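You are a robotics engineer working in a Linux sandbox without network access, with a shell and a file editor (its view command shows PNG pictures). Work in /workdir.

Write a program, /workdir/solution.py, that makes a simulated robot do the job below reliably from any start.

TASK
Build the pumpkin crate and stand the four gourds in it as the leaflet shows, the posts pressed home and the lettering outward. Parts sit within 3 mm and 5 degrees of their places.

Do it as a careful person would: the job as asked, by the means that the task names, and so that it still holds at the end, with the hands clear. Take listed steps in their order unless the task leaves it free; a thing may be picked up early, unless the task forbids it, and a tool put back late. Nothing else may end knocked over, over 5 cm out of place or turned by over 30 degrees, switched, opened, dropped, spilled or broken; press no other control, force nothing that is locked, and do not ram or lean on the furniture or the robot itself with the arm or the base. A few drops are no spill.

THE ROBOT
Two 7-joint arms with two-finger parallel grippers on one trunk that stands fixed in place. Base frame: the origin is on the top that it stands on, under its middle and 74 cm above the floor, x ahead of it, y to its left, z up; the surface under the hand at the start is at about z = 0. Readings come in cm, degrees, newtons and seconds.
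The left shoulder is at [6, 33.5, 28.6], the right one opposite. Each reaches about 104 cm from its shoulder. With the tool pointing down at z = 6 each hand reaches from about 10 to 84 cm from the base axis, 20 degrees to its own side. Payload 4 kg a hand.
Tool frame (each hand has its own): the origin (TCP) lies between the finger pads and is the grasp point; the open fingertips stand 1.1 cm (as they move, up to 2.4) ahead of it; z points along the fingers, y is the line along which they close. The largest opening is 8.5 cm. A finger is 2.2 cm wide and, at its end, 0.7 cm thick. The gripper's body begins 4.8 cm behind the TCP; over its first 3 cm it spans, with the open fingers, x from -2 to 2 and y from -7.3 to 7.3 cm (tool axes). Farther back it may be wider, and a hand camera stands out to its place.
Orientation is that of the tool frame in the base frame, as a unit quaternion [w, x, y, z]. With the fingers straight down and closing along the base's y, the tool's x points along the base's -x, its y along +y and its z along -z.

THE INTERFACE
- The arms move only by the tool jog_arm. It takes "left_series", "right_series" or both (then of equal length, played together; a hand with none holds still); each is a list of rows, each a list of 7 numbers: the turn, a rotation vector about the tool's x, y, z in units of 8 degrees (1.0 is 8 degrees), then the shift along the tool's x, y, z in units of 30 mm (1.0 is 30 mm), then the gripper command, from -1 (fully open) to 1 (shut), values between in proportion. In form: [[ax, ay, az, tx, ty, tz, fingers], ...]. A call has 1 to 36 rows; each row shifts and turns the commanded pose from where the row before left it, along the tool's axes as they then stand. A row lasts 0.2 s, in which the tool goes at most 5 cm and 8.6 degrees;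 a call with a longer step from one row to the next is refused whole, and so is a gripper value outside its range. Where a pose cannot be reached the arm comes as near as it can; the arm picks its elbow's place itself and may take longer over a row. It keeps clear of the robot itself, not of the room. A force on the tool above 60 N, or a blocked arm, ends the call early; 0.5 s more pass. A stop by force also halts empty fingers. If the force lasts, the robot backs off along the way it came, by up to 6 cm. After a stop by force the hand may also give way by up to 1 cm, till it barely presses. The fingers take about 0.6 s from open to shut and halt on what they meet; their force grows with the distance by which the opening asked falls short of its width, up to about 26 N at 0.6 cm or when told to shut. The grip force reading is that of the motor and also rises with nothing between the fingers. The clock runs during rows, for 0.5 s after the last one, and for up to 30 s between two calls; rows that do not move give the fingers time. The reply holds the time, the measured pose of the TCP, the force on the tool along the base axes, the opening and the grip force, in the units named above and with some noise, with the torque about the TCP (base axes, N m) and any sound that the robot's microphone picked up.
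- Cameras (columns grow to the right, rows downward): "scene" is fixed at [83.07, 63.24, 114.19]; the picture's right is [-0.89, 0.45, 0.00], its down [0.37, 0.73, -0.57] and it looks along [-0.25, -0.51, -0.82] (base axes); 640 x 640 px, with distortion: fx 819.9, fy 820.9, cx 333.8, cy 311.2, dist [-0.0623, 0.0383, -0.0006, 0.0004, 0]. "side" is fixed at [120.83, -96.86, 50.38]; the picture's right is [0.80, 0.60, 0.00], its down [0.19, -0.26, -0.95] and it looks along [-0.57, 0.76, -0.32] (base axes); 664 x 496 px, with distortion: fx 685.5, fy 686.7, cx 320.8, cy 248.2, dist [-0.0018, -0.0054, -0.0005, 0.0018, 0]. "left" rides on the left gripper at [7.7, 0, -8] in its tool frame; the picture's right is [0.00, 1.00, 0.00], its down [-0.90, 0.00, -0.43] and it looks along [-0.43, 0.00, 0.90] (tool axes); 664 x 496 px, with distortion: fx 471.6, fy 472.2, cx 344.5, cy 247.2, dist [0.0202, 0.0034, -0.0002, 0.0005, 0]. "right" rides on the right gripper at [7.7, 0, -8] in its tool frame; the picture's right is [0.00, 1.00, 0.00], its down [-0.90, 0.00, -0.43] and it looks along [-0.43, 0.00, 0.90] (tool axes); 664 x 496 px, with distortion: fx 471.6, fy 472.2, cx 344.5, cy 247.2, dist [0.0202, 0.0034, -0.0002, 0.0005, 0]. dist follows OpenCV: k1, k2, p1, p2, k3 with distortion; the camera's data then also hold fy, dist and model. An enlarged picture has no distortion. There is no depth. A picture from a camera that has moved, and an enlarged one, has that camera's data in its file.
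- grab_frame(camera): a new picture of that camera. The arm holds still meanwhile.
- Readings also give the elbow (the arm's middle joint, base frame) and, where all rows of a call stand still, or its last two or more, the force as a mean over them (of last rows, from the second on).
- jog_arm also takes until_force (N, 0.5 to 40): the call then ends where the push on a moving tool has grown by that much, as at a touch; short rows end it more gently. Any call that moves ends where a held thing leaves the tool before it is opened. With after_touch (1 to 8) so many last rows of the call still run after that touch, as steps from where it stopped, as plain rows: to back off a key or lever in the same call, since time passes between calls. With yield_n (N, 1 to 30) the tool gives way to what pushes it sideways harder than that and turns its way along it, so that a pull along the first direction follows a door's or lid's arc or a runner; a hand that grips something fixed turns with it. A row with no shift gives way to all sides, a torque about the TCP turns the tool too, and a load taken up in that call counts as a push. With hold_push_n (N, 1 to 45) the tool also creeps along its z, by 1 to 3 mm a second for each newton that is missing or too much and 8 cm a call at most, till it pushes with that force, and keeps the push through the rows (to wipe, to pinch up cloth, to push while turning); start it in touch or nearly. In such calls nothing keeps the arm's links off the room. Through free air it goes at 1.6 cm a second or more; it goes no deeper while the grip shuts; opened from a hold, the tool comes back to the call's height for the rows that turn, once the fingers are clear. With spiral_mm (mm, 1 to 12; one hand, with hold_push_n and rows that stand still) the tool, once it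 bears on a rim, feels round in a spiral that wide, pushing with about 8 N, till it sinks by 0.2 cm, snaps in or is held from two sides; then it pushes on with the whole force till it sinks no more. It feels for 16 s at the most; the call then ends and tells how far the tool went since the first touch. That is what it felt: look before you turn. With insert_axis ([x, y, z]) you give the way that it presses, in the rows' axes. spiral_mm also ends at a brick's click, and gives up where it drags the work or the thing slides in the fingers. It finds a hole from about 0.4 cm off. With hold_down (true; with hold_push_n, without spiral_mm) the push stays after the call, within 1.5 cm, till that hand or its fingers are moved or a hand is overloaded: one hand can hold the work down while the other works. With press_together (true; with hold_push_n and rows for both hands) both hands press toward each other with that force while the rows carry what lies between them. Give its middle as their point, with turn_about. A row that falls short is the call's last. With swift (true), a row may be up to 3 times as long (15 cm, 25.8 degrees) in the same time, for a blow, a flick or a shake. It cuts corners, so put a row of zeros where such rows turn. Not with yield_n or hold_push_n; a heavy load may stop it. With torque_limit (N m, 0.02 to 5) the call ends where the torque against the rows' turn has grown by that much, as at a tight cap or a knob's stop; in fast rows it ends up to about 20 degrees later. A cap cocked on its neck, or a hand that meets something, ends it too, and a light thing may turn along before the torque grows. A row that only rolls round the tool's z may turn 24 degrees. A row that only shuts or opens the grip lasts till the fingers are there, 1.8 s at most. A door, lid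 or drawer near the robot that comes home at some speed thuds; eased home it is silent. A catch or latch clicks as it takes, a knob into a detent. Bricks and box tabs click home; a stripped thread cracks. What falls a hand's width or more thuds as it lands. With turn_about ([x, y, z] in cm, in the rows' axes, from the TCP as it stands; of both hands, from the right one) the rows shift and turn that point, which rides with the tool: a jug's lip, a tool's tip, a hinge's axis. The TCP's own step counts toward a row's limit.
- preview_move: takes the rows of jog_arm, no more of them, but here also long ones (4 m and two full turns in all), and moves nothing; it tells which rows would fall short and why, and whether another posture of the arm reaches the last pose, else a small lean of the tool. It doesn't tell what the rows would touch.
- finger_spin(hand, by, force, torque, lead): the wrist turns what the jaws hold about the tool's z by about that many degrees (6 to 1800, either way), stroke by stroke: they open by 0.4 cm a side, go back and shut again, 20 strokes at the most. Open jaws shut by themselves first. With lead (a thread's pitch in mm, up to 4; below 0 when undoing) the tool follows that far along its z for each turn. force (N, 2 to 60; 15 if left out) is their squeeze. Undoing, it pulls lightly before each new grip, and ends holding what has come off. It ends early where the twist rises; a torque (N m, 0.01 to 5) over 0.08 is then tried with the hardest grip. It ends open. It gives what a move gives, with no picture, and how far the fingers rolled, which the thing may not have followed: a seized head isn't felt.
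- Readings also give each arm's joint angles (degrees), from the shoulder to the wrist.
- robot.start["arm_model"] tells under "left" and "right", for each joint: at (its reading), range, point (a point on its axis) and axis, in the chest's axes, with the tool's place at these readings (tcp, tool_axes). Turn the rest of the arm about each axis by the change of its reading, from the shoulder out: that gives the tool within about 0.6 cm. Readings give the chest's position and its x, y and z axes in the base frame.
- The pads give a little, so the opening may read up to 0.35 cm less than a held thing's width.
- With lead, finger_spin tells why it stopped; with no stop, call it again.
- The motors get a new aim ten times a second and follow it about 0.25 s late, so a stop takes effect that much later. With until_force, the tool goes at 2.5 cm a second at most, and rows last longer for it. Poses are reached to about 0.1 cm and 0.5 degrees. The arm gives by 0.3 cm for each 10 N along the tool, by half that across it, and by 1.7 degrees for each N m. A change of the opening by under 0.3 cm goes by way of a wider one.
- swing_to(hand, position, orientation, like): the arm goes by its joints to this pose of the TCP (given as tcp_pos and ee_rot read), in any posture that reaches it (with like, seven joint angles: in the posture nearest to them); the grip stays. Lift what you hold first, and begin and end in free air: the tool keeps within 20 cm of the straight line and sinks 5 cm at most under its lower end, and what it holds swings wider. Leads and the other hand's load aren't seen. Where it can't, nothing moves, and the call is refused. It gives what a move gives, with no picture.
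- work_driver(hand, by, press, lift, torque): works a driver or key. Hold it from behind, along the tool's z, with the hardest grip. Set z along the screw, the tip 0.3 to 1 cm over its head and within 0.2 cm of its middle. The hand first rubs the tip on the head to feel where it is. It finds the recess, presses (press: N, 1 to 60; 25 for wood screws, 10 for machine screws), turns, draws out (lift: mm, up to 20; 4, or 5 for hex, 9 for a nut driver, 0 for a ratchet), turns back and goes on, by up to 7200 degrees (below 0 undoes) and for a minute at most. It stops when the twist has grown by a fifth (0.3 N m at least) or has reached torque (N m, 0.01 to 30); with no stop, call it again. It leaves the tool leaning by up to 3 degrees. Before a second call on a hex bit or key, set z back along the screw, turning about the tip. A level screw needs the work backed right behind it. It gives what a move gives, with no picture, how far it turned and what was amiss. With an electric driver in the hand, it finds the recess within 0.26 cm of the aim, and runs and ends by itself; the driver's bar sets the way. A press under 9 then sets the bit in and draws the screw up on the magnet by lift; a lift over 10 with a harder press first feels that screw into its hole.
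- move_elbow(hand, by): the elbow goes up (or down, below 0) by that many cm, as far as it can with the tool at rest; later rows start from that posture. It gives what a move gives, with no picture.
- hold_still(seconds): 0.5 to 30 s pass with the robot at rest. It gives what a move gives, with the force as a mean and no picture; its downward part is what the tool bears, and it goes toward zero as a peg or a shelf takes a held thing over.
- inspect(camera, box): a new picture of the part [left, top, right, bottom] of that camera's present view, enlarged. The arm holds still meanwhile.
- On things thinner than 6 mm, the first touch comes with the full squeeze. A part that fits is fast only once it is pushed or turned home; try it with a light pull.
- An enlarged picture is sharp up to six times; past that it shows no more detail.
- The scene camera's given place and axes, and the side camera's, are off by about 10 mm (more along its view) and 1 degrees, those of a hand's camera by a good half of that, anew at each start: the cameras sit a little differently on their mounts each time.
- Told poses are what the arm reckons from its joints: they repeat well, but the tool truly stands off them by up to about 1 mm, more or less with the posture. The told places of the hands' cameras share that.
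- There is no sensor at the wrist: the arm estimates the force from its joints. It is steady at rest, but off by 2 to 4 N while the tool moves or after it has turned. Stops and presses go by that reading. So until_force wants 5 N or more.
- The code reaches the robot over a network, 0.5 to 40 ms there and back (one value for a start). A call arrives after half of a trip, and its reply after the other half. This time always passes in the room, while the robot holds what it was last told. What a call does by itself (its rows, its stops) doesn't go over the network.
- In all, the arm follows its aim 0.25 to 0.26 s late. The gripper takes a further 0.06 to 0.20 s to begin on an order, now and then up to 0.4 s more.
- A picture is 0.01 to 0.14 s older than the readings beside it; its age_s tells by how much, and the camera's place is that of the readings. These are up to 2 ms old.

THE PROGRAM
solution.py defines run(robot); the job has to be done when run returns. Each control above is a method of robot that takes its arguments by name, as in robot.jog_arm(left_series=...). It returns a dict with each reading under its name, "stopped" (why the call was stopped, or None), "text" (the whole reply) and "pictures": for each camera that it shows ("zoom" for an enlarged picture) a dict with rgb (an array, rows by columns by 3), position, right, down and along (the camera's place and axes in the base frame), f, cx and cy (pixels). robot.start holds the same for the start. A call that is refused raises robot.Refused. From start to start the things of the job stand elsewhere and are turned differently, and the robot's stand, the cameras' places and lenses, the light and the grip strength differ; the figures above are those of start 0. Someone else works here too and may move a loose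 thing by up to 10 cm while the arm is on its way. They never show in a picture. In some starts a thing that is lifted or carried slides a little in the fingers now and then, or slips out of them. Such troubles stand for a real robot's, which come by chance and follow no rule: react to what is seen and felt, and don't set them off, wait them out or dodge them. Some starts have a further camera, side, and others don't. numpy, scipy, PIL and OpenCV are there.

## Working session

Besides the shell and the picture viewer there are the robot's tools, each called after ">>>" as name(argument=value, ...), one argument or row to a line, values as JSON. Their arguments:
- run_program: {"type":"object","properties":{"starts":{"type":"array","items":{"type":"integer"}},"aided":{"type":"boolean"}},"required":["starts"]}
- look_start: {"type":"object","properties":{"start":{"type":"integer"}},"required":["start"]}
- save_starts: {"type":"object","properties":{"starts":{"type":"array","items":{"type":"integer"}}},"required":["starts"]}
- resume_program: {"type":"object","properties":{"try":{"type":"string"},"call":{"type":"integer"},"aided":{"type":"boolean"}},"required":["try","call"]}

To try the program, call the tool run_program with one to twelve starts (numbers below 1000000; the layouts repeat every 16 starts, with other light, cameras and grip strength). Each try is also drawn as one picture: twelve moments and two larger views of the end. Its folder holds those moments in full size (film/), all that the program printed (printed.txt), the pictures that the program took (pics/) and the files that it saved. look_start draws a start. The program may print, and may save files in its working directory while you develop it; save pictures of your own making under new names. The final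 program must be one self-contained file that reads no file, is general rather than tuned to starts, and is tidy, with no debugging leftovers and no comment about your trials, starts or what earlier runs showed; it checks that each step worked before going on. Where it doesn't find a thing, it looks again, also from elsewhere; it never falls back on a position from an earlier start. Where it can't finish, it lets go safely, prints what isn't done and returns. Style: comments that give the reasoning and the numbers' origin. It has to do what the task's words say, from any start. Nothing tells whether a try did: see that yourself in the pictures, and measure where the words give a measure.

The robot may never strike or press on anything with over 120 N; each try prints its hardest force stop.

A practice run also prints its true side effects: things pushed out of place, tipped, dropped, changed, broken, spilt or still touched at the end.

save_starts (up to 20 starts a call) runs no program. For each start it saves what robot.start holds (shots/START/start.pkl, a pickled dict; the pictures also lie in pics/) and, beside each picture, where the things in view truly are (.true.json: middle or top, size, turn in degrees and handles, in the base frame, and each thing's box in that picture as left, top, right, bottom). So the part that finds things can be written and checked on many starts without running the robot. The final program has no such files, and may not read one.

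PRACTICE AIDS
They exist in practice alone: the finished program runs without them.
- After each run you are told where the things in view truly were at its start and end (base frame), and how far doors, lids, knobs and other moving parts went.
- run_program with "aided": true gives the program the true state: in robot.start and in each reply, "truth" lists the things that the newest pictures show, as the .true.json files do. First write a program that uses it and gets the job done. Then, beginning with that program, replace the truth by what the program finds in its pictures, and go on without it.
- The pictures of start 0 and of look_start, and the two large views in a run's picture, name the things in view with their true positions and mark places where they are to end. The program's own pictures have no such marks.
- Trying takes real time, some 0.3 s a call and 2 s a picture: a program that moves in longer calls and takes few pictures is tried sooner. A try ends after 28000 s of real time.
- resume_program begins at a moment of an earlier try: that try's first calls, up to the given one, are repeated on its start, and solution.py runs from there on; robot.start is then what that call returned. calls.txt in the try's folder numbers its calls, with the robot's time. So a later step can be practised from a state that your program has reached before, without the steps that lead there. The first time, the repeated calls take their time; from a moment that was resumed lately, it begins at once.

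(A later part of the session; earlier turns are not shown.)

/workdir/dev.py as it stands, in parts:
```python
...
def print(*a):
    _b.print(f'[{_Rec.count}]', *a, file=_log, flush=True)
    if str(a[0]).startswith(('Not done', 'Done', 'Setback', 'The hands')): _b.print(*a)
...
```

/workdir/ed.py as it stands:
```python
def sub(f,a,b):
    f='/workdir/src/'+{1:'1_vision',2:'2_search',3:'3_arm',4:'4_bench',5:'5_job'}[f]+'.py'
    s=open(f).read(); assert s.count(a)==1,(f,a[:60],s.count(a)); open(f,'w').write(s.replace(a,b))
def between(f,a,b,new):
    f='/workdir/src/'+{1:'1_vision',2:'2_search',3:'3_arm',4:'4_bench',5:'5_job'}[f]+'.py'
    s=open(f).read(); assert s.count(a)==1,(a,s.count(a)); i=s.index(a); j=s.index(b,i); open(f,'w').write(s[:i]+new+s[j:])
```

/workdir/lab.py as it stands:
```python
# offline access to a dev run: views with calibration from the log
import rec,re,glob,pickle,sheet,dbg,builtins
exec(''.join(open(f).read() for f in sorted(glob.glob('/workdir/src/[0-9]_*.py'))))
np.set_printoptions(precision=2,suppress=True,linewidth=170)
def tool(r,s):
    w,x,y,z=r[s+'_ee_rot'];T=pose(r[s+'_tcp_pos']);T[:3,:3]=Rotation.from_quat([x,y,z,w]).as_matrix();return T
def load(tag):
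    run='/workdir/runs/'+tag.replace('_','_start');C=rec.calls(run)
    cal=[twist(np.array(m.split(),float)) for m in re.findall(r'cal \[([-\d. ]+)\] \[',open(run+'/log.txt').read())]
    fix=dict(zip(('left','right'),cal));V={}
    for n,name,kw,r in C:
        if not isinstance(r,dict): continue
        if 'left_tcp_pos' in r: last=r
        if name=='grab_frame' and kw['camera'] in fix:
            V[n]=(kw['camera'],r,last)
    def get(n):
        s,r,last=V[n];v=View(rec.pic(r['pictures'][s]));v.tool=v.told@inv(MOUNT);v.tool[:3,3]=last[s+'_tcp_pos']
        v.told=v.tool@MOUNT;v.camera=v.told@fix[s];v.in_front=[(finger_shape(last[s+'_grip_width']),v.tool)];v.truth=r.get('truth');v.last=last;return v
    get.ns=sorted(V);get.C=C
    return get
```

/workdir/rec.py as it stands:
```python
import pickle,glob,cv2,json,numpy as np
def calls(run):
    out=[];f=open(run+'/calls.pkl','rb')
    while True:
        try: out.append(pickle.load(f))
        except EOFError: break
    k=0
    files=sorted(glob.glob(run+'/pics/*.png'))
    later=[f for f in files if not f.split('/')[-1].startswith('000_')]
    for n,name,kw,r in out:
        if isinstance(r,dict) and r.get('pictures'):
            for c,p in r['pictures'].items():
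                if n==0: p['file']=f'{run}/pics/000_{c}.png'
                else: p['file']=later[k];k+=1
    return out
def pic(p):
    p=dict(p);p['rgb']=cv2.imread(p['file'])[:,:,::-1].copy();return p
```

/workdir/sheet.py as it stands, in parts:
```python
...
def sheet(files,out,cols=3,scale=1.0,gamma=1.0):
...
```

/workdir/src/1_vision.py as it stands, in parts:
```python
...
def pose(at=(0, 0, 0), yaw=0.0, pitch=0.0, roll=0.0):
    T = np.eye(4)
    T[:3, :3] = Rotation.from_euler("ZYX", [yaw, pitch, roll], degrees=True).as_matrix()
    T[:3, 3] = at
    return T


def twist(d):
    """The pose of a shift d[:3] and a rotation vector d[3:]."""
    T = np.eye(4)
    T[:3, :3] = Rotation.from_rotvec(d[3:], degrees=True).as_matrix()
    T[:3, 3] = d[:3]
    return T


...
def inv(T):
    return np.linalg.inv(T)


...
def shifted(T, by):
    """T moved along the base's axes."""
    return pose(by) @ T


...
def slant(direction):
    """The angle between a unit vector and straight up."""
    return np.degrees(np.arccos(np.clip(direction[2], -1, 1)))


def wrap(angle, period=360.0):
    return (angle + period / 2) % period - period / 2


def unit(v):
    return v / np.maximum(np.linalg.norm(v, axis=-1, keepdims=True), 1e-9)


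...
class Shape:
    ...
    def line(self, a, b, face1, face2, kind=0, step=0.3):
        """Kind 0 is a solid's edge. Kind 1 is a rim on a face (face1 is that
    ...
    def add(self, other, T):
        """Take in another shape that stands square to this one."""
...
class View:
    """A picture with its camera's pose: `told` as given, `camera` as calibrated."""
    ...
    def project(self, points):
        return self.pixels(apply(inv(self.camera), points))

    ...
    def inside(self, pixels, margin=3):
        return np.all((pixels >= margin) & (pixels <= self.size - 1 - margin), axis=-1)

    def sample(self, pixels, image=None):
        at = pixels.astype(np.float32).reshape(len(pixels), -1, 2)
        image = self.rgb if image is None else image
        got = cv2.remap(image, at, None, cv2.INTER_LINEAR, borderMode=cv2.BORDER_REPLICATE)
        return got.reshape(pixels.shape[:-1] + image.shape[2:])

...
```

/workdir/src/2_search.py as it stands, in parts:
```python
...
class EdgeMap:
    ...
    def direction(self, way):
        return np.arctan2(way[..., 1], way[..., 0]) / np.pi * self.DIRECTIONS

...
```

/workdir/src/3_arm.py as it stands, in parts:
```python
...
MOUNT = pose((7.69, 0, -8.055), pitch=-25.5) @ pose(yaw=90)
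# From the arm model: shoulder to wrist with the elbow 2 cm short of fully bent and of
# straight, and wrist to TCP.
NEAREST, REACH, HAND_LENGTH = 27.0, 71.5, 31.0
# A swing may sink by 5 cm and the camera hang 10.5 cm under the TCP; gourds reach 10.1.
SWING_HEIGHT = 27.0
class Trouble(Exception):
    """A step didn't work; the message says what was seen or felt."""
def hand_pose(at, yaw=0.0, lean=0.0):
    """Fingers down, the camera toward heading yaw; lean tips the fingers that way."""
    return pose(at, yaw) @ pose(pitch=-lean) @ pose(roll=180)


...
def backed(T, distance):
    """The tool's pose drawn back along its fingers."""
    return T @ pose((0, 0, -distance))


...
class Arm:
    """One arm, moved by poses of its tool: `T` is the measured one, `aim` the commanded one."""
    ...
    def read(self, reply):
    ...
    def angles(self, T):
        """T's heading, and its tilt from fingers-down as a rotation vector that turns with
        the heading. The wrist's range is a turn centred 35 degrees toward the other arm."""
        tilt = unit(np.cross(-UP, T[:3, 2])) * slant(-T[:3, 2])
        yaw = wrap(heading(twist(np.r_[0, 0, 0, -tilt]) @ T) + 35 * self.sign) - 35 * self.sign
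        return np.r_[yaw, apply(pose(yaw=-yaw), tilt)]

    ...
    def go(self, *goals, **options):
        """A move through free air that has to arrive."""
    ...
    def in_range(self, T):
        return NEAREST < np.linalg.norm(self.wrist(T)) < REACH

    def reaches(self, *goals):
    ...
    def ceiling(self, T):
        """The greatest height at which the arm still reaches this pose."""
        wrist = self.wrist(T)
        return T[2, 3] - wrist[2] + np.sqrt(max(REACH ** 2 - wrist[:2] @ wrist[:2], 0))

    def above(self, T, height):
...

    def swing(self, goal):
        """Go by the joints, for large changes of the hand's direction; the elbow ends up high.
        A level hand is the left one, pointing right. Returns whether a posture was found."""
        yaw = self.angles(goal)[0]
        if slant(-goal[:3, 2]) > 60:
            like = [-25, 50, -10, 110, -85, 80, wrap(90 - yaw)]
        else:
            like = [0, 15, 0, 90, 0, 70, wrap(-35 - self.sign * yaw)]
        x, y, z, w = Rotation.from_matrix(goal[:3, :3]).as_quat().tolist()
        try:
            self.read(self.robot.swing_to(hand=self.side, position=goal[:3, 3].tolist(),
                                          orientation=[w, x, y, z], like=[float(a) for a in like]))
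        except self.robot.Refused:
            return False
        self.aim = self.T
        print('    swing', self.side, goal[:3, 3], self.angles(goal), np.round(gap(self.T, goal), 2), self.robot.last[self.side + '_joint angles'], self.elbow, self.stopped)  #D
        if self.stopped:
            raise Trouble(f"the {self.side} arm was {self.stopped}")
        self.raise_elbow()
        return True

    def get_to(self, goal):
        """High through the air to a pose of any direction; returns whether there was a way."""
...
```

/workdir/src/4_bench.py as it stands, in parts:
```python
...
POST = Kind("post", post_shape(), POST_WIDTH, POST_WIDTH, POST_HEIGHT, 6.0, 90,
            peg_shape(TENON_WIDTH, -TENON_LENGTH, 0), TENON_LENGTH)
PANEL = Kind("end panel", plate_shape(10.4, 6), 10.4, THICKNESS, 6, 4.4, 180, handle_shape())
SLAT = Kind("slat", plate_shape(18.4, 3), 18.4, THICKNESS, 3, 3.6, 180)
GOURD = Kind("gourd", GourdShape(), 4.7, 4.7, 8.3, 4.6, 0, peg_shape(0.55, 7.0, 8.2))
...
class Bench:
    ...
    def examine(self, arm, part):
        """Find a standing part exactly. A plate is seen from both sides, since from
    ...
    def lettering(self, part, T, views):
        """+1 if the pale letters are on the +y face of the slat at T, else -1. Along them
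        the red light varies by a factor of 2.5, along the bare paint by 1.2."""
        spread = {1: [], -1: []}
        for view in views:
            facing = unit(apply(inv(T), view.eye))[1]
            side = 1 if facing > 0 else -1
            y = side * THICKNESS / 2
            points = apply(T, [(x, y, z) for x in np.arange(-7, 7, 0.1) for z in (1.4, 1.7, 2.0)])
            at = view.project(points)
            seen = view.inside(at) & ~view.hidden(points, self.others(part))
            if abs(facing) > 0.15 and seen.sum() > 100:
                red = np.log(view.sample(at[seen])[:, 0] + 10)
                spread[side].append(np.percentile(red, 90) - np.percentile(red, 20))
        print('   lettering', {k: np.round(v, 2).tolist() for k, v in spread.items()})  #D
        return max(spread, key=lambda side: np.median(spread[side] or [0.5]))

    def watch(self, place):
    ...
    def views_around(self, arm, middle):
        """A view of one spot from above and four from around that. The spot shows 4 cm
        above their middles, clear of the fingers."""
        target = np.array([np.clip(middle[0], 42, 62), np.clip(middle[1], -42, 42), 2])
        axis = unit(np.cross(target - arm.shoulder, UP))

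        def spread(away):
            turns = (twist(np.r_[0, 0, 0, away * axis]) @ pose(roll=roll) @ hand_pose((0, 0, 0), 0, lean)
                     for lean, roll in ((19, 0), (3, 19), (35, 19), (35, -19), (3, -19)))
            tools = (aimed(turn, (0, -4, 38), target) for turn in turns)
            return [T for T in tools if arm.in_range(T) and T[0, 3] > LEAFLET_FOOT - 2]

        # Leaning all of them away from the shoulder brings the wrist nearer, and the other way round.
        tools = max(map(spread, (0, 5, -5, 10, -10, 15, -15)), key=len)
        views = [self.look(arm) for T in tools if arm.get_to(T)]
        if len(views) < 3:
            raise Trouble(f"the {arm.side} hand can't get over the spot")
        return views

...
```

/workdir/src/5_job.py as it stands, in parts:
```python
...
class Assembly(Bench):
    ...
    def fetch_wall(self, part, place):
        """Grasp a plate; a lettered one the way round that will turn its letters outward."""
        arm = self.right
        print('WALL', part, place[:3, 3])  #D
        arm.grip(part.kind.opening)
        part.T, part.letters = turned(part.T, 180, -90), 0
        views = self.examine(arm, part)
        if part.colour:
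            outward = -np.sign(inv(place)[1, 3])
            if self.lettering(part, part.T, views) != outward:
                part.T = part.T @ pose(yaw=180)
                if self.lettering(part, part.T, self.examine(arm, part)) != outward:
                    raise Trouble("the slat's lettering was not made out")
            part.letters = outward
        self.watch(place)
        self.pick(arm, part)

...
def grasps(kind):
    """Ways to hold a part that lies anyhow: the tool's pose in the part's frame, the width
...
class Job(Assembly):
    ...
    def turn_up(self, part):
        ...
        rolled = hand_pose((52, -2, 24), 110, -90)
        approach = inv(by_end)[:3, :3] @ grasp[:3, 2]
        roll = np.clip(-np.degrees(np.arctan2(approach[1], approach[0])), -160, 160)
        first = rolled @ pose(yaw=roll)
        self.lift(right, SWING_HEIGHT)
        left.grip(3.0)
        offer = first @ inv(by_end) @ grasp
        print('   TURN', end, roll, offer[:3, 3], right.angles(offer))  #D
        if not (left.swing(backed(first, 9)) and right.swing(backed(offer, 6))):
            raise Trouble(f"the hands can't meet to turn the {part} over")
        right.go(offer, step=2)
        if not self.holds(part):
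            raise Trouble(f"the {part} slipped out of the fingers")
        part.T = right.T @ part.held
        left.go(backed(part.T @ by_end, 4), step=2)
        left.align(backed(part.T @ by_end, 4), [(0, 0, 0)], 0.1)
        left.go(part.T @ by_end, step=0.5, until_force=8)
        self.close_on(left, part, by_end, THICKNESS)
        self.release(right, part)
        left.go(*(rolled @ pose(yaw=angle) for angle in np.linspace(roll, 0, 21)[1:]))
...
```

```bash
cd /workdir && python - <<'E'
import glob,re,numpy as np
d=[];L2=[];seen=[]
for run in sorted(glob.glob('/workdir/runs/0[12][0-9]_*')):
    if run[14:17]<'014': continue
    try: s=open(run+'/log.txt').read()
    except: continue
    s=re.sub(r'np.float64\(([^)]*)\)',r'\1',s)
    for blk in s.split('WALL teal')[1:]:
        head=blk.split('watch')[0]
        f=re.findall(r'fit slat \[([-\d. ]+)\]',head)
        sn=re.findall(r'seen slat \[([-\d. ]+)\]',blk.split('WALL')[0])
        if len(f)==2: d.append(np.array(f[1].split(),float)[[0,1,5]])
        if sn: seen.append((len(f),float(sn[0].split()[0])))
        for m in re.findall(r'lettering (\{.*\})',head):
            v=eval(m);L2.append(sorted([np.median(x) if x else np.nan for x in v.values()]))
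d=np.array(d);print(len(d),d.mean(0),d.std(0),np.abs(d).max(0));L2=np.array(L2);print(np.nanmin(L2,0),np.nanmax(L2,0),np.isnan(L2).sum())
seen=np.array(seen)
for k in (1,2): print(k,np.median(seen[seen[:,0]==k,1]),np.percentile(np.abs(seen[seen[:,0]==k,1]),[50,90]))
E
sed 's/np.float64(\([^)]*\))/\1/g' runs/021_start121/log.txt | awk '/GOURD orange/{f=1} f' | grep -v -e 'slid' -e ' crate \[' -e lettering -e ' board ' -e ' off ' -e align -e swing| cut -c1-200 | head -60
```

```text
22 [-0.00454545 -0.01136364  0.00090909] [0.03551277 0.03793481 0.05783276] [0.08 0.1  0.12]
[0.06 0.81] [0.34       1.11000001] 0
1 0.005 [0.01 0.07]
2 0.0 [0.04  0.111]
[642] GOURD orange gourd [-4.3  2.7]
[645]    fit gourd [-0.05 -0.38  0.    0.    0.    0.  ] 0.77 46
[645]    room [0.6, 0.6, 0.6, 0.6, 0.6, 0.3, 0.3]
[648]    fit gourd [ 0.08 -0.02  0.    0.    0.    0.  ] 0.85 41
[649]    grip 4.76 [-0.1 -0.5  2.6]
[654]    DROPPED [46.4  -3.94 16.82]
[654] Setback: the left arm was dropped on purpose
[673]    TRUTH miss [-1.17  0.85 -1.26] tilt 53
[673]    LOCATE orange gourd [46.46 -3.93 15.61] at [49.87 -2.23  4.53] tilt 104 0.45 81
[673]    evidence [(0.35, -0.25), (0.56, 0.25)]
[674]    ways 0
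[674]    DRAG 135 0.52 [49.87 -2.23  9.28] 0.0 [-1.41  1.41  0.  ]
[678]    dragged [49.9  -2.27  8.96] [ 0.3 -0.5  2.8] None
[695]    TRUTH miss [-0.6   1.64  0.13] tilt 88
[695]    LOCATE orange gourd [49.87 -2.23  4.53] at [50.41 -0.95  4.25] tilt 91 0.53 112
[695]    evidence [(0.27, -0.02), (0.54, 0.02)]
[696]    ways 0
[696]    DRAG 75 0.5033333333333333 [50.41 -0.95  9.  ] 0.0 [-1.93  0.52  0.  ]
[701]    dragged [48.85 -0.59  8.98] [ 2.1 -1.4  8.6] None
[719]    TRUTH miss [-0.65  1.58 -0.03] tilt 82
[719]    LOCATE orange gourd [48.48 -0.43  4.25] at [49.87 -0.2   4.25] tilt 96 0.54 123
[719]    evidence [(0.27, -0.1), (0.51, 0.1)]
[720]    ways 0
[720]    DRAG 75 0.47000000000000003 [49.87 -0.2   9.  ] 0.0 [-2.  0.  0.]
[725]    dragged [48.05 -0.23  9.01] [ 1.3 -3.8  6.8] None
[743]    TRUTH miss [-0.87  1.49 -0.12] tilt 89
[743]    LOCATE orange gourd [47.87 -0.2   4.25] at [50.19  1.14  3.9 ] tilt 98 0.48 103
[743]    evidence [(0.29, -0.15), (0.59, 0.15)]
[744]    ways 0
[744]    DRAG 90 0.5366666666666667 [50.19  1.14  8.65] 0.0 [-1.41 -1.41  0.  ]
[749]    dragged [48.78 -0.27  8.94] [-1.1  0.5  7.2] None
[758] Setback: the orange gourd could not be stood up
[775]    TRUTH miss [-0.67  1.5   0.13] tilt 88
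[775]    LOCATE orange gourd [48.78 -0.27  3.9 ] at [50.26  1.32  3.94] tilt 91 0.52 113
[775]    evidence [(0.41, -0.02), (0.42, 0.02)]
[776]    ways 0
[776]    DRAG 250 0.52 [50.26  1.32  8.69] 0.0 [-1.41 -1.41  0.  ]
[781]    dragged [49.06  0.02  8.79] [ 0.3 -0.2  7.6] None
[799]    TRUTH miss [-0.68  1.56  0.15] tilt 89
[799]    LOCATE orange gourd [48.85 -0.09  3.94] at [50.17  1.3   3.96] tilt 91 0.53 115
[799]    evidence [(0.21, -0.01), (0.5, 0.01)]
[800]    ways 0
[800]    DRAG 85 0.52 [50.17  1.3   8.71] 0.0 [-1.41 -1.41  0.  ]
[805]    dragged [48.95 -0.17  8.92] [1.4 1.8 8.2] None
[823]    TRUTH miss [-0.13  0.16  0.25] tilt 91
[823]    LOCATE orange gourd [48.76 -0.11  3.96] at [49.95  1.3   3.75] tilt 66 0.45 101
[823]    evidence [(0.56, 0.4), (0.35, -0.4)]
[824]    ways 0
[824]    DRAG 90 0.52 [49.95  1.3   8.5 ] 0.0 [-1.41 -1.41  0.  ]
[829]    dragged [48.77 -0.06  8.86] [2.  1.4 9.2] None
[847]    TRUTH miss [-0.78  1.45 -0.04] tilt 92
[847]    LOCATE orange gourd [48.53 -0.12  3.75] at [50.1   1.51  3.79] tilt 93 0.5 109
[847]    evidence [(0.44, -0.05), (0.58, 0.05)]
[848]    ways 0
[848]    DRAG 80 0.5366666666666667 [50.1   1.51  8.54] 0.0 [-1.   -1.73  0.  ]
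[853]    dragged [49.31 -0.28  8.57] [-2.3  1.7  8.5] None
[862] Setback: the orange gourd could not be stood up
[879]    TRUTH miss [-0.81  1.49  0.07] tilt 92
[879]    LOCATE orange gourd [49.1  -0.23  3.79] at [50.    1.46  3.81] tilt 93 0.55 122
[879]    evidence [(0.27, -0.05), (0.55, 0.05)]
```

```bash
cd /workdir && python - <<'E'
from lab import *
g=load('021_121')
ns=[n for n in g.ns if 660<n<674][:5]+[n for n in g.ns if 783<n<800][-4:]
builtins.print(ns)
sheet.sheet([g(n).rgb[...,::-1].astype(np.uint8) for n in ns],'v/t.png',3,.75)
E
```

```text
[663, 666, 668, 671, 673, 793, 795, 797, 799]
```

View /workdir/v/t.png

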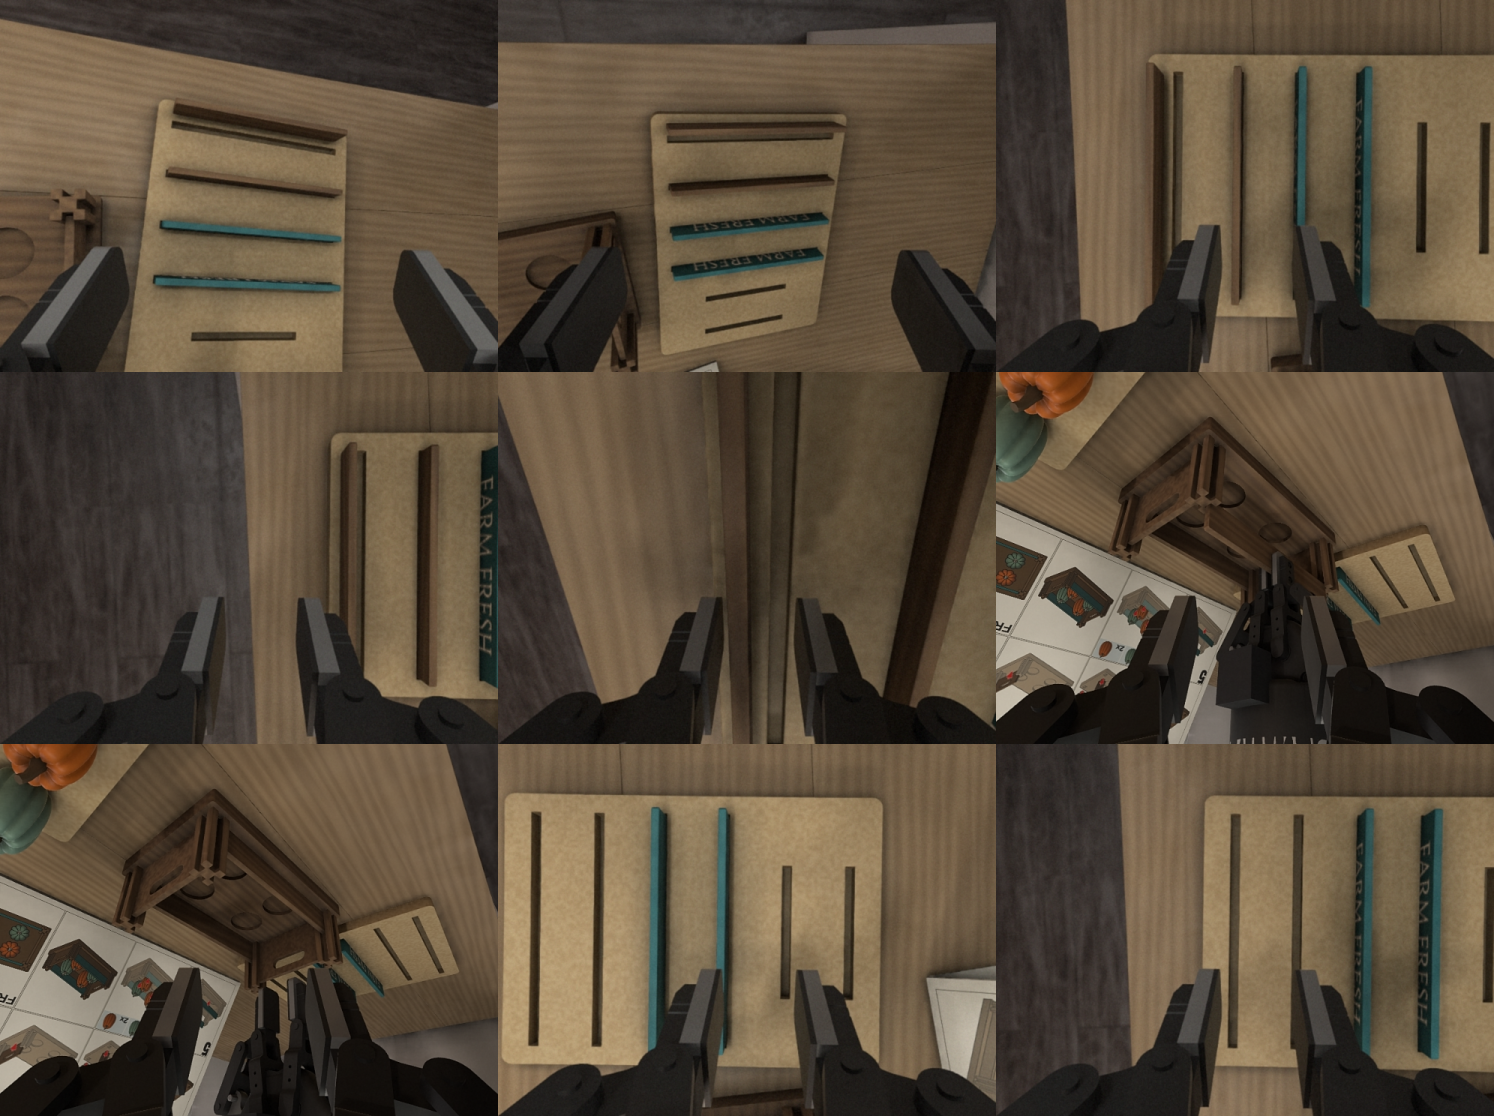

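```bash
cd /workdir && cat rec.py; ls runs/021_start121/pics/*.png | wc -l;  ls runs/021_start121/pics | sed -n '1,6p;500,506p'
```

```text
import pickle,glob,cv2,json,numpy as np
def calls(run):
    out=[];f=open(run+'/calls.pkl','rb')
    while True:
        try: out.append(pickle.load(f))
        except EOFError: break
    k=0
    files=sorted(glob.glob(run+'/pics/*.png'))
    later=[f for f in files if not f.split('/')[-1].startswith('000_')]
    for n,name,kw,r in out:
        if isinstance(r,dict) and r.get('pictures'):
            for c,p in r['pictures'].items():
                if n==0: p['file']=f'{run}/pics/000_{c}.png'
                else: p['file']=later[k];k+=1
    return out
def pic(p):
    p=dict(p);p['rgb']=cv2.imread(p['file'])[:,:,::-1].copy();return p
293
000_left.json
000_left.png
000_right.json
000_right.png
000_scene.json
000_scene.png
730_left.png
732_left.json
732_left.png
748_left.json
748_left.png
750_left.json
750_left.png
```

```bash
cd /workdir && sed -i "s|files=sorted(glob.glob(run+'/pics/\*.png'))|files=sorted(glob.glob(run+'/pics/*.png'),key=lambda f:int(f.split('/')[-1].split('_')[0]))|" rec.py && python - <<'E'
from lab import *
g=load('021_121')
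ns=[n for n in g.ns if 660<n<674][1:5]+[n for n in g.ns if 783<n<800][-4:]
sheet.sheet([g(n).rgb[100:400,130:560,::-1].astype(np.uint8) for n in ns],'v/t.png',4,.9)
E
```

```text
(no output)
```

View /workdir/v/t.png

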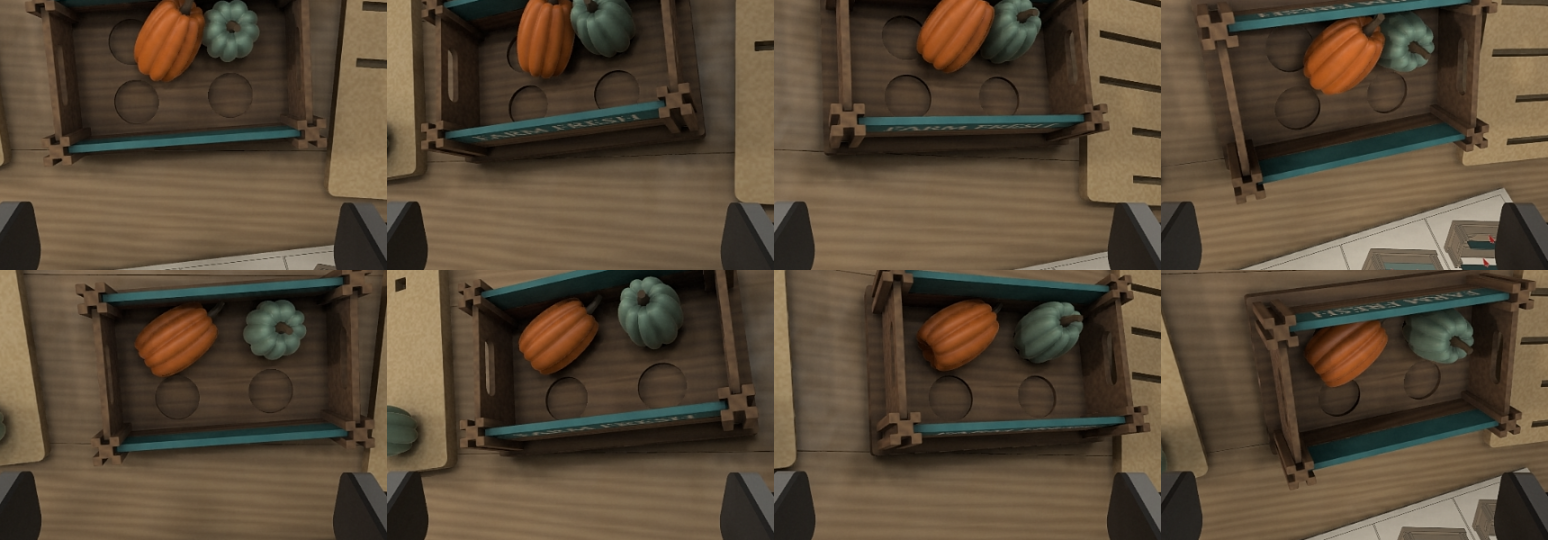

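```bash
cd /workdir && python - <<'E'
import glob,re,numpy as np,rec
seen=set()
for run in sorted(glob.glob('/workdir/runs/0*_*')):
    try: C=rec.calls(run);s=open(run+'/log.txt').read()
    except Exception as e: continue
    steps=[(int(n),w) for n,w in re.findall(r'\[(\d+)\] ((?:POST|WALL|GOURD)[a-z ]*)',s)]
    for n,name,kw,r in C:
        if isinstance(r,dict) and 'left the tool' in (r.get('stopped') or ''):
            side='left' if 'left hand' in r['stopped'] else 'right'
            st=[w for k,w in steps if k<=n]
            print(run[14:],int(run.split('start')[1])%16,n,len(st),st[-1] if st else '',np.round(r[side+'_tcp_pos']),r['stopped'][11:17],len(kw.get(side+'_series',[])))
E
```

```text
008_start3 3 285 10 WALL slat teal  [ 50. -28.   7.] row 2  6
010_start4 4 130 5 WALL end panel  [ 40. -11.  19.] row 7  16
011_start20 4 64 2 POST  [44. 16. 22.] row 7  14
012_start14 14 45 1 POST  [55.  7. 20.] row 7  19
014_start0 0 235 8 WALL slat  [ 62. -17.  14.] row 1  14
014_start3 3 270 9 WALL teal slat  [ 54. -31.  14.] row 8  8
014_start3 3 306 9 WALL teal slat  [ 57. -19.  30.] ght ha 0
019_start101 5 167 6 WALL end panel  [ 37. -16.  15.] row 10 10
019_start101 5 271 9 WALL slat  [ 58. -29.  14.] row 7  8
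019_start102 6 69 2 POST  [50. 30. 19.] row 1  12
019_start105 9 69 2 POST  [57. 30. 20.] row 1  12
019_start106 10 308 10 WALL teal slat  [ 44. -35.  14.] row 8  8
020_start102 6 111 4 POST  [59. 16. 19.] row 10 12
021_start122 10 328 7 WALL end panel  [42.  2. 15.] row 15 18
021_start122 10 393 7 WALL end panel  [ 41. -35.  14.] row 28 36
```

```bash
cd /workdir && python - <<'E'
from lab import *
ims=[]
for k in range(16):
    s=pickle.load(open(f'shots/{k}/start.pkl','rb'));best=None
    ys,xs=np.arange(85,-95,-.5),np.arange(85,-5,-.5)
    G=np.stack([*np.meshgrid(xs,ys,indexing='ij'),np.zeros((len(xs),len(ys)))],-1)
    im=np.zeros(G.shape,np.float32)
    for c in ('side','scene'):
        if c in s['pictures']:
            v=View(s['pictures'][c]);at=v.project(G);m=v.inside(at);im[m]=v.sample(at)[m]
    im=np.ascontiguousarray(np.clip(im[...,::-1]*1.3,0,255).astype(np.uint8))
    for y in (60,-50,-60,-70,-80):
        x=int((85-y)*2);cv2.line(im,(x,0),(x,179),(0,255,255) if y==-60 else (255,255,0),1)
    cv2.putText(im,str(k),(5,20),0,.7,(255,255,255),2);ims.append(im)
sheet.sheet(ims,'v/t.png',4,1.1)
E
```

```text
(no output)
```

View /workdir/v/t.png

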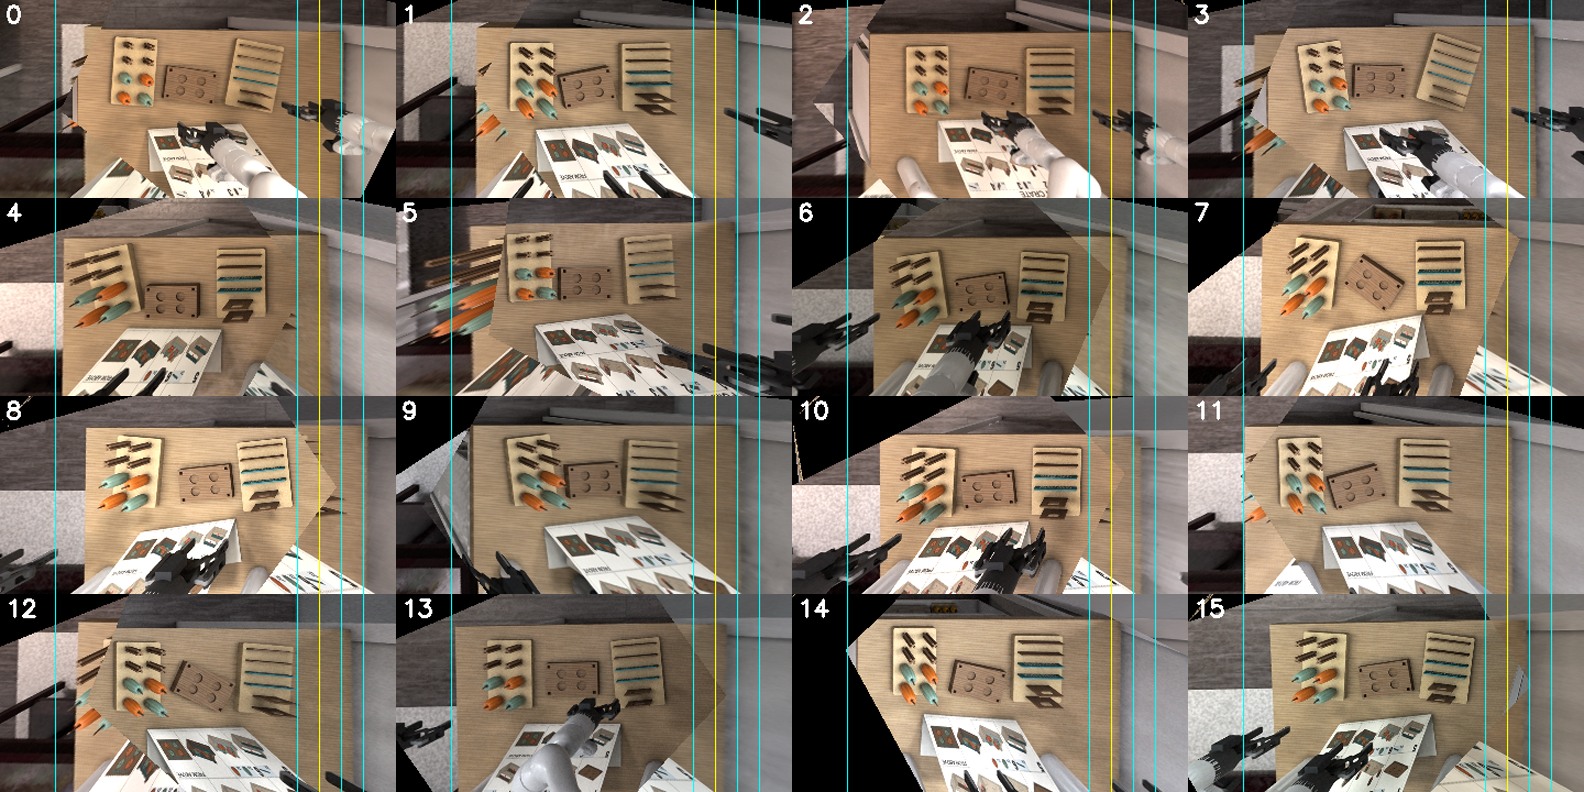

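```bash
cd /workdir && python - <<'E'
from ed import *
sub(3,'''# From the arm model: shoulder to wrist with the elbow 2 cm short of fully bent and of
# straight, and wrist to TCP.
NEAREST, REACH, HAND_LENGTH = 27.0, 71.5, 31.0
''','''# From the arm model: shoulder to elbow, elbow to wrist, wrist to TCP; and shoulder to
# wrist with the elbow 2 cm short of fully bent and of straight.
UPPER_ARM, FOREARM, HAND_LENGTH = 42.1, 31.4, 31.0
NEAREST, REACH = 27.0, 71.5
# A wall runs along the table's right edge, 60 cm or more from the robot's middle. The
# wrist is 5 cm thick about its middle, and the open hand 7.3 cm.
RIGHTMOST = -52.0
''')
sub(3,'''        return NEAREST < np.linalg.norm(self.wrist(T)) < REACH
''','''        wrist = self.wrist(T)
        return NEAREST < np.linalg.norm(wrist) < REACH and min(T[1, 3], (self.shoulder + wrist)[1]) > RIGHTMOST
''')
between(3,'    def swing(self, goal):','        x, y, z, w = Rotation','''    def posture(self, T):
        """The joint angles for T with the elbow straight above the line from shoulder to wrist.
        The arm's links roll and bend in turn; the left arm's rolls count the other way."""
        wrist = self.wrist(T)
        distance = np.clip(np.linalg.norm(wrist), NEAREST, REACH)

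        def corner(a, b, opposite):
            return np.degrees(np.arccos((a * a + b * b - opposite * opposite) / (2 * a * b)))

        azimuth = np.degrees(np.arctan2(wrist[1], wrist[0]))
        shoulder = slant(unit(wrist)) - corner(UPPER_ARM, distance, FOREARM)
        elbow = 180 - corner(UPPER_ARM, FOREARM, distance)
        rest = inv(pose(yaw=azimuth, pitch=shoulder + elbow)) @ T
        roll, bend, spin = Rotation.from_matrix(rest[:3, :3]).as_euler("ZYZ", degrees=True)
        if abs(roll) > 120:  # the same direction, with the wrist bent the other way
            roll, bend, spin = wrap(roll + 180), -bend, spin + 180
        return [-self.sign * azimuth, shoulder, 0, elbow, self.sign * roll, bend, self.sign * wrap(spin - 180)]

    def swing(self, goal):
        """Go by the joints, for large changes of the hand's direction. Returns whether
        there was a way."""
''')
sub(3,'''                                          orientation=[w, x, y, z], like=[float(a) for a in like]))''','''                                          orientation=[w, x, y, z], like=list(map(float, self.posture(goal)))))''')
sub(4,'''        def spread(away):
            turns = (twist(np.r_[0, 0, 0, away * axis]) @ pose(roll=roll) @ hand_pose((0, 0, 0), 0, lean)
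''','''        def spread(left, away):
            turns = (twist(np.r_[0, 0, 0, away * axis]) @ pose(roll=roll - left) @ hand_pose((0, 0, 0), 0, lean)
''')
sub(4,'''        # Leaning all of them away from the shoulder brings the wrist nearer, and the other way round.
        tools = max(map(spread, (0, 5, -5, 10, -10, 15, -15)), key=len)
''','''        # All of them lean as far as it takes to keep the wrist in reach and off the wall.
        tools = max((spread(left, away) for left in (0, 5, 10, 15) for away in (0, 5, -5, 10, -10, 15, -15)), key=len)
''')
sub(4,'''        """+1 if the pale letters are on the +y face of the slat at T, else -1. Along them
        the red light varies by a factor of 2.5, along the bare paint by 1.2."""''','''        """+1 if the pale letters are on the +y face of the slat at T, -1 if on the other, 0 if
        unclear. Along them the red light varies by a factor of 2.5, along bare paint by 1.2."""''')
sub(4,'''        return max(spread, key=lambda side: np.median(spread[side] or [0.5]))
''','''        front, back = (np.median(spread[side] or [0.55]) for side in (1, -1))  # an unseen face: halfway
        return np.sign(front - back) if abs(front - back) > 0.15 else 0
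''')
sub(5,'''            outward = -np.sign(inv(place)[1, 3])
            if self.lettering(part, part.T, views) != outward:
                part.T = part.T @ pose(yaw=180)
                if self.lettering(part, part.T, self.examine(arm, part)) != outward:
                    raise Trouble("the slat's lettering was not made out")
            part.letters = outward
''','''            outward, side = -np.sign(inv(place)[1, 3]), self.lettering(part, part.T, views)
            if not side:
                raise Trouble("the slat's lettering was not made out")
            part.T, part.letters = part.T @ pose(yaw=0 if side == outward else 180), outward
''')
sub(5,'''        if not (left.swing(backed(first, 9)) and right.swing(backed(offer, 6))):
            raise Trouble(f"the hands can't meet to turn the {part} over")
        right.go(offer, step=2)
''','''        # The right hand waits to one side, as a swing strays by up to 20 cm.
        if not (right.get_to(shifted(backed(offer, 6), (0, -20, 0))) and left.get_to(backed(first, 9))):
            raise Trouble(f"the hands can't meet to turn the {part} over")
        right.go(backed(offer, 6), offer, step=2)
''')
E
cat > t29.py <<'E'
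from lab import *
import types
err=[]
for run in sorted(glob.glob('/workdir/runs/02[01]_*')+glob.glob('/workdir/runs/016_*')):
    C=rec.calls(run);robot=types.SimpleNamespace(start=C[0][3])
    for side in ('left','right'):
        a=Arm(robot,side)
        for n,name,kw,r in C:
            if isinstance(r,dict) and side+'_joint angles' in r:
                q=np.array(r[side+'_joint angles'])
                if abs(q[2])<3 and q[1]>5: err.append(np.r_[wrap(np.array(a.posture(tool(r,side)))-q),a.sign,q[4]])
err=np.array(err)
for s in (1,-1):
    e=err[err[:,7]==s];builtins.print(len(e),np.percentile(np.abs(e[:,:7]),[50,95,100],axis=0),e[:,8].min(),e[:,8].max())
E
python t29.py; grep -n "def get_to" -A10 src/3_arm.py
```

```text
80 [[1.16 0.12 1.   0.08 0.87 0.6  0.4 ]
 [2.16 1.16 2.6  2.42 1.46 1.69 1.34]
 [2.59 1.32 2.8  2.81 1.88 1.79 1.7 ]] -119.4 60.1
167 [[1.03 0.35 1.7  0.73 0.93 0.34 0.92]
 [2.34 0.56 2.9  1.   2.39 0.63 2.25]
 [2.69 0.59 2.9  1.12 2.75 0.88 3.62]] -2.5 28.5
196:    def get_to(self, goal):
197-        """High through the air to a pose of any direction; returns whether there was a way."""
198-        if self.swing(goal):
199-            return True
200-        if not self.reaches(goal):
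201-            return False
202-        self.travel(goal, goal[2, 3])
203-        return True
204-
205-    def park(self):
206-        """Out of the other arm's way, in the usual posture. The shoulder can also point the
```

```bash
cd /workdir && python - <<'E'
from lab import *
import types
C=rec.calls('/workdir/runs/021_start123');robot=types.SimpleNamespace(start=C[0][3])
L,R=Arm(robot,'left'),Arm(robot,'right')
rolled = hand_pose((52, -2, 24), 110, -90)
for roll in (-160,-90,0,90,160): builtins.print(roll,np.round(L.posture(backed(rolled@pose(yaw=roll),9))),np.round(L.posture(rolled@pose(yaw=roll))))
seen=set()
for kind in (PANEL,SLAT):
  for grasp,span,cost in grasps(kind):
    if slant(-grasp[:3,2])<=45: continue
    end = -np.sign(grasp[0, 3] + grasp[0, 0])
    by_end = pose((end * (kind.half - 0.3), 0, kind.top / 2), 90 + 90 * end) @ pose(pitch=90)
    approach = inv(by_end)[:3, :3] @ grasp[:3, 2]
    roll = np.clip(-np.degrees(np.arctan2(approach[1], approach[0])), -160, 160)
    offer = rolled @ pose(yaw=roll) @ inv(by_end) @ grasp
    w=shifted(backed(offer, 6), (0, -20, 0))
    key=(R.in_range(w),R.in_range(offer),*np.round(np.array(R.posture(w))[4:]/40)*40)
    if key not in seen: seen.add(key);builtins.print(kind.name,round(roll),key[:2],np.round(R.posture(w)),np.round(R.posture(offer)),w[:3,3].round(0),R.angles(offer).round(0))
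for a in (L,R): builtins.print(np.round(a.posture(hand_pose((52, 48 * a.sign, 32), 0, 10))))
E
```

```text
-160 [  -4.   50.    0.  130. -106.   90. -160.] [ 10.  51.   0. 123.  60. -87.  15.]
-90 [  -4.   50.    0.  130. -106.   90.  -90.] [ 10.  51.   0. 123.  60. -87.  85.]
0 [  -4.   50.    0.  130. -106.   90.    0.] [ 10.  51.   0. 123.  60. -87. 175.]
90 [  -4.   50.    0.  130. -106.   90.   90.] [ 10.  51.   0. 123.  60. -87. -95.]
160 [  -4.   50.    0.  130. -106.   90.  160.] [ 10.  51.   0. 123.  60. -87. -25.]
end panel -160 (np.True_, np.True_) [  4.   8.   0. 101.  -7.  52. -71.] [  32.   21.    0.   94.    6.   45. -105.] [ 51. -27.  31.] [-70.  20.   0.   0.]
end panel -160 (np.True_, np.True_) [  20.    7.    0.  104.   20.   50. -102.] [  41.   25.    0.   90.   26.   55. -127.] [ 51. -26.  31.] [-73.  20. -14.   0.]
end panel -160 (np.True_, np.True_) [ -9.  14.   0.  96. -26.  63. -47.] [ 21.  21.   0.  96. -21.  44. -76.] [ 52. -29.  31.] [-67.  20.  14.   0.]
end panel -160 (np.True_, np.True_) [  34.   12.    0.  105.   41.   58. -130.] [  49.   32.    0.   84.   39.   68. -140.] [ 51. -25.  30.] [-75.  21. -29.   0.]
end panel -90 (np.True_, np.True_) [  8.  24.   0.  75.  -0.  81. -78.] [ 29.  35.   0.  68.  -0.  77. -99.] [ 54. -27.  31.] [-70.   0.   0.   0.]
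end panel 160 (np.True_, np.True_) [ 11.  45.   0.  42.   3. 113. -80.] [ 28.  55.   0.  33.  -3. 112. -98.] [ 56. -26.  31.] [-70. -20.  -0.   0.]
end panel 160 (np.True_, np.True_) [ -6.  53.   0.  34. -22. 122. -76.] [ 14.  51.   0.  47. -29. 103. -91.] [ 57. -29.  30.] [-75. -21.  29.   0.]
end panel -160 (np.True_, np.True_) [  1.   9.   0. 100.  -8.  52. 113.] [29. 21.  0. 94.  4. 45. 78.] [ 52. -29.  31.] [110. -20.  -0.   0.]
end panel 160 (np.True_, np.True_) [  0.  50.   0.  34.  -9. 120. 104.] [ 19.  52.   0.  39. -15. 108.  86.] [ 57. -29.  31.] [107.  20. -14.   0.]
end panel -160 (np.True_, np.True_) [ 16.   7.   0. 104.  18.  49.  81.] [39. 24.  0. 91. 26. 54. 55.] [ 52. -28.  31.] [107. -20.  14.   0.]
end panel 160 (np.True_, np.True_) [ -7.  56.   0.  29. -22. 125. 104.] [ 12.  52.   0.  46. -28. 105.  90.] [ 58. -31.  30.] [105.  21. -29.   0.]
end panel -160 (np.True_, np.True_) [ 31.  12.   0. 106.  41.  57.  53.] [47. 31.  0. 86. 39. 66. 40.] [ 51. -26.  30.] [105. -21.  29.   0.]
end panel -90 (np.True_, np.True_) [  6.  25.   0.  74.  -0.  81. 104.] [27. 35.  0. 69.  0. 77. 83.] [ 54. -28.  31.] [110.   0.   0.   0.]
end panel 160 (np.True_, np.True_) [ 18.  43.   0.  49.  17. 107.  97.] [ 33.  56.   0.  31.  11. 115.  82.] [ 56. -26.  31.] [113.  20.  14.   0.]
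end panel 160 (np.True_, np.True_) [ 26.  42.   0.  57.  28. 103.  90.] [ 39.  59.   0.  30.  25. 117.  82.] [ 55. -25.  30.] [115.  21.  29.   0.]
end panel 160 (np.False_, np.True_) [ -9.  57.   0.  27. -21. 126. 105.] [ 11.  52.   0.  45. -28. 106.  92.] [ 58. -32.  30.] [105.  21. -29.   0.]
end panel 160 (np.False_, np.True_) [ -9.  57.   0.  27. -21. 126. -75.] [ 11.  52.   0.  45. -28. 106. -88.] [ 58. -32.  30.] [-75. -21.  29.   0.]
slat 160 (np.False_, np.True_) [ -1.  53.   0.  27.  -8. 124. -75.] [ 17.  53.   0.  37. -15. 110. -93.] [ 58. -31.  31.] [-73. -20.  14.   0.]
slat -160 (np.False_, np.True_) [-24.  28.   0.  81. -35.  83. -33.] [  4.  26.   0.  93. -41.  58. -47.] [ 54. -36.  31.] [-65.  21.  29.   0.]
slat 160 (np.False_, np.True_) [ -3.  53.   0.  27.  -8. 124. 107.] [ 16.  53.   0.  36. -14. 111.  89.] [ 59. -33.  31.] [107.  20. -14.   0.]
slat -160 (np.True_, np.True_) [ -8.  11.   0.  96. -11.  56. -58.] [ 22.  20.   0.  95.   1.  45. -92.] [ 54. -35.  32.] [-70.  20.   0.   0.]
slat -160 (np.True_, np.True_) [ 21.  10.   0. 106.  40.  52.  61.] [41. 27.  0. 91. 40. 62. 44.] [ 53. -32.  31.] [105. -21.  29.   0.]
slat 160 (np.True_, np.True_) [ 19.  41.   0.  57.  31. 100.  97.] [ 33.  54.   0.  39.  27. 110.  87.] [ 58. -32.  31.] [115.  21.  29.   0.]
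[-20.  17.   0.  85.  -4.  69.  21.]
[-20.  17.   0.  85.  -4.  69.  21.]
```

```bash
cd /workdir && python - <<'E'
from ed import *
sub(3,'if abs(roll) > 120:  # the same','if abs(roll) > 150:  # the same')
sub(5,'''        if not (right.get_to(shifted(backed(offer, 6), (0, -20, 0))) and left.get_to(backed(first, 9))):''','''        if not (right.get_to(hand_pose((52, -27, 30), right.angles(offer)[0])) and left.get_to(backed(first, 9))):''')
E
sed -n '/def park/,/^$/p' src/3_arm.py; cat bench.py | head -50; ls cases | head -80 | tr '\n' ' '
```

```text
    def park(self):
        """Out of the other arm's way, in the usual posture. The shoulder can also point the
        upper arm with its first joint half a turn round, next to that joint's limit. From
        there the way back leads through a pose with the upper arm upright."""
        if self.aim[2, 3] < SWING_HEIGHT - 5:
            self.move(self.above(self.aim, SWING_HEIGHT - 5))
        rest = hand_pose((52, 48 * self.sign, 32), 0, 10)
        if not self.swing(rest):
            self.get_to(hand_pose((42, 44 * self.sign, 33), 0, 10))
            if not self.get_to(rest):
                raise Trouble(f"the {self.side} arm found no way to its resting place")

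# python bench.py [files]: run the wooden finder on recorded searches, with the truth where there is one
from case import *
import glob,multiprocessing as mp,os
print=lambda *a:None
def truth_of(b,part,vs):
    kind=part.kind;T=[t for v in vs for t in (v.truth or []) if kind.name in t['name'] and 'board' not in t['name']]
    oth=[apply(p.T,p.kind.middle) for p in b.parts if p is not part and p.kind is kind]
    T=[t for t in T if min(np.linalg.norm(np.array(t['centre'])-o) for o in oth)>1.3]
    return T[0] if T else None
def one(f):
    try: d,b,part,vs=case(f)
    except Exception as e: return f+' ERR '+str(e)
    if d['fn']!='find_wooden': return None
    kind=part.kind;rel=Relief(b.surroundings(part),.3);t=time.time();tr=truth_of(b,part,vs)
    r=b.find_wooden(part,vs,d['x'],rel);c=apply(r.T,kind.middle)
    nv=sum(v.inside(v.project(np.array(tr['centre'],float)),20) for v in vs) if tr else -1
    miss=np.linalg.norm(c-tr['centre']) if tr else np.linalg.norm(c-apply(d['found'][0],kind.middle))
    return f"{f[-25:]:25s} {str(part):10s} views {nv}/{len(vs)} {'T' if tr else '?'} miss {miss:5.1f} tilt {slant(r.T[:3,2]):3.0f} {r.share:.2f} {r.count:4d} {time.time()-t:3.0f}s"
if __name__=='__main__':
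    with mp.Pool(2,maxtasksperchild=6) as p:
        for s in p.imap(one,sys.argv[1:]):
            if s: builtins.print(s,flush=True)
014_0_258.pkl 014_0_268.pkl 014_0_279.pkl 014_0_290.pkl 014_0_302.pkl 014_0_322.pkl 014_0_333.pkl 014_0_344.pkl 014_0_355.pkl 014_0_366.pkl 014_0_376.pkl 014_0_396.pkl 014_0_452.pkl 014_3_294.pkl 014_3_327.pkl 014_3_337.pkl 014_3_348.pkl 014_3_379.pkl 014_3_438.pkl 
```

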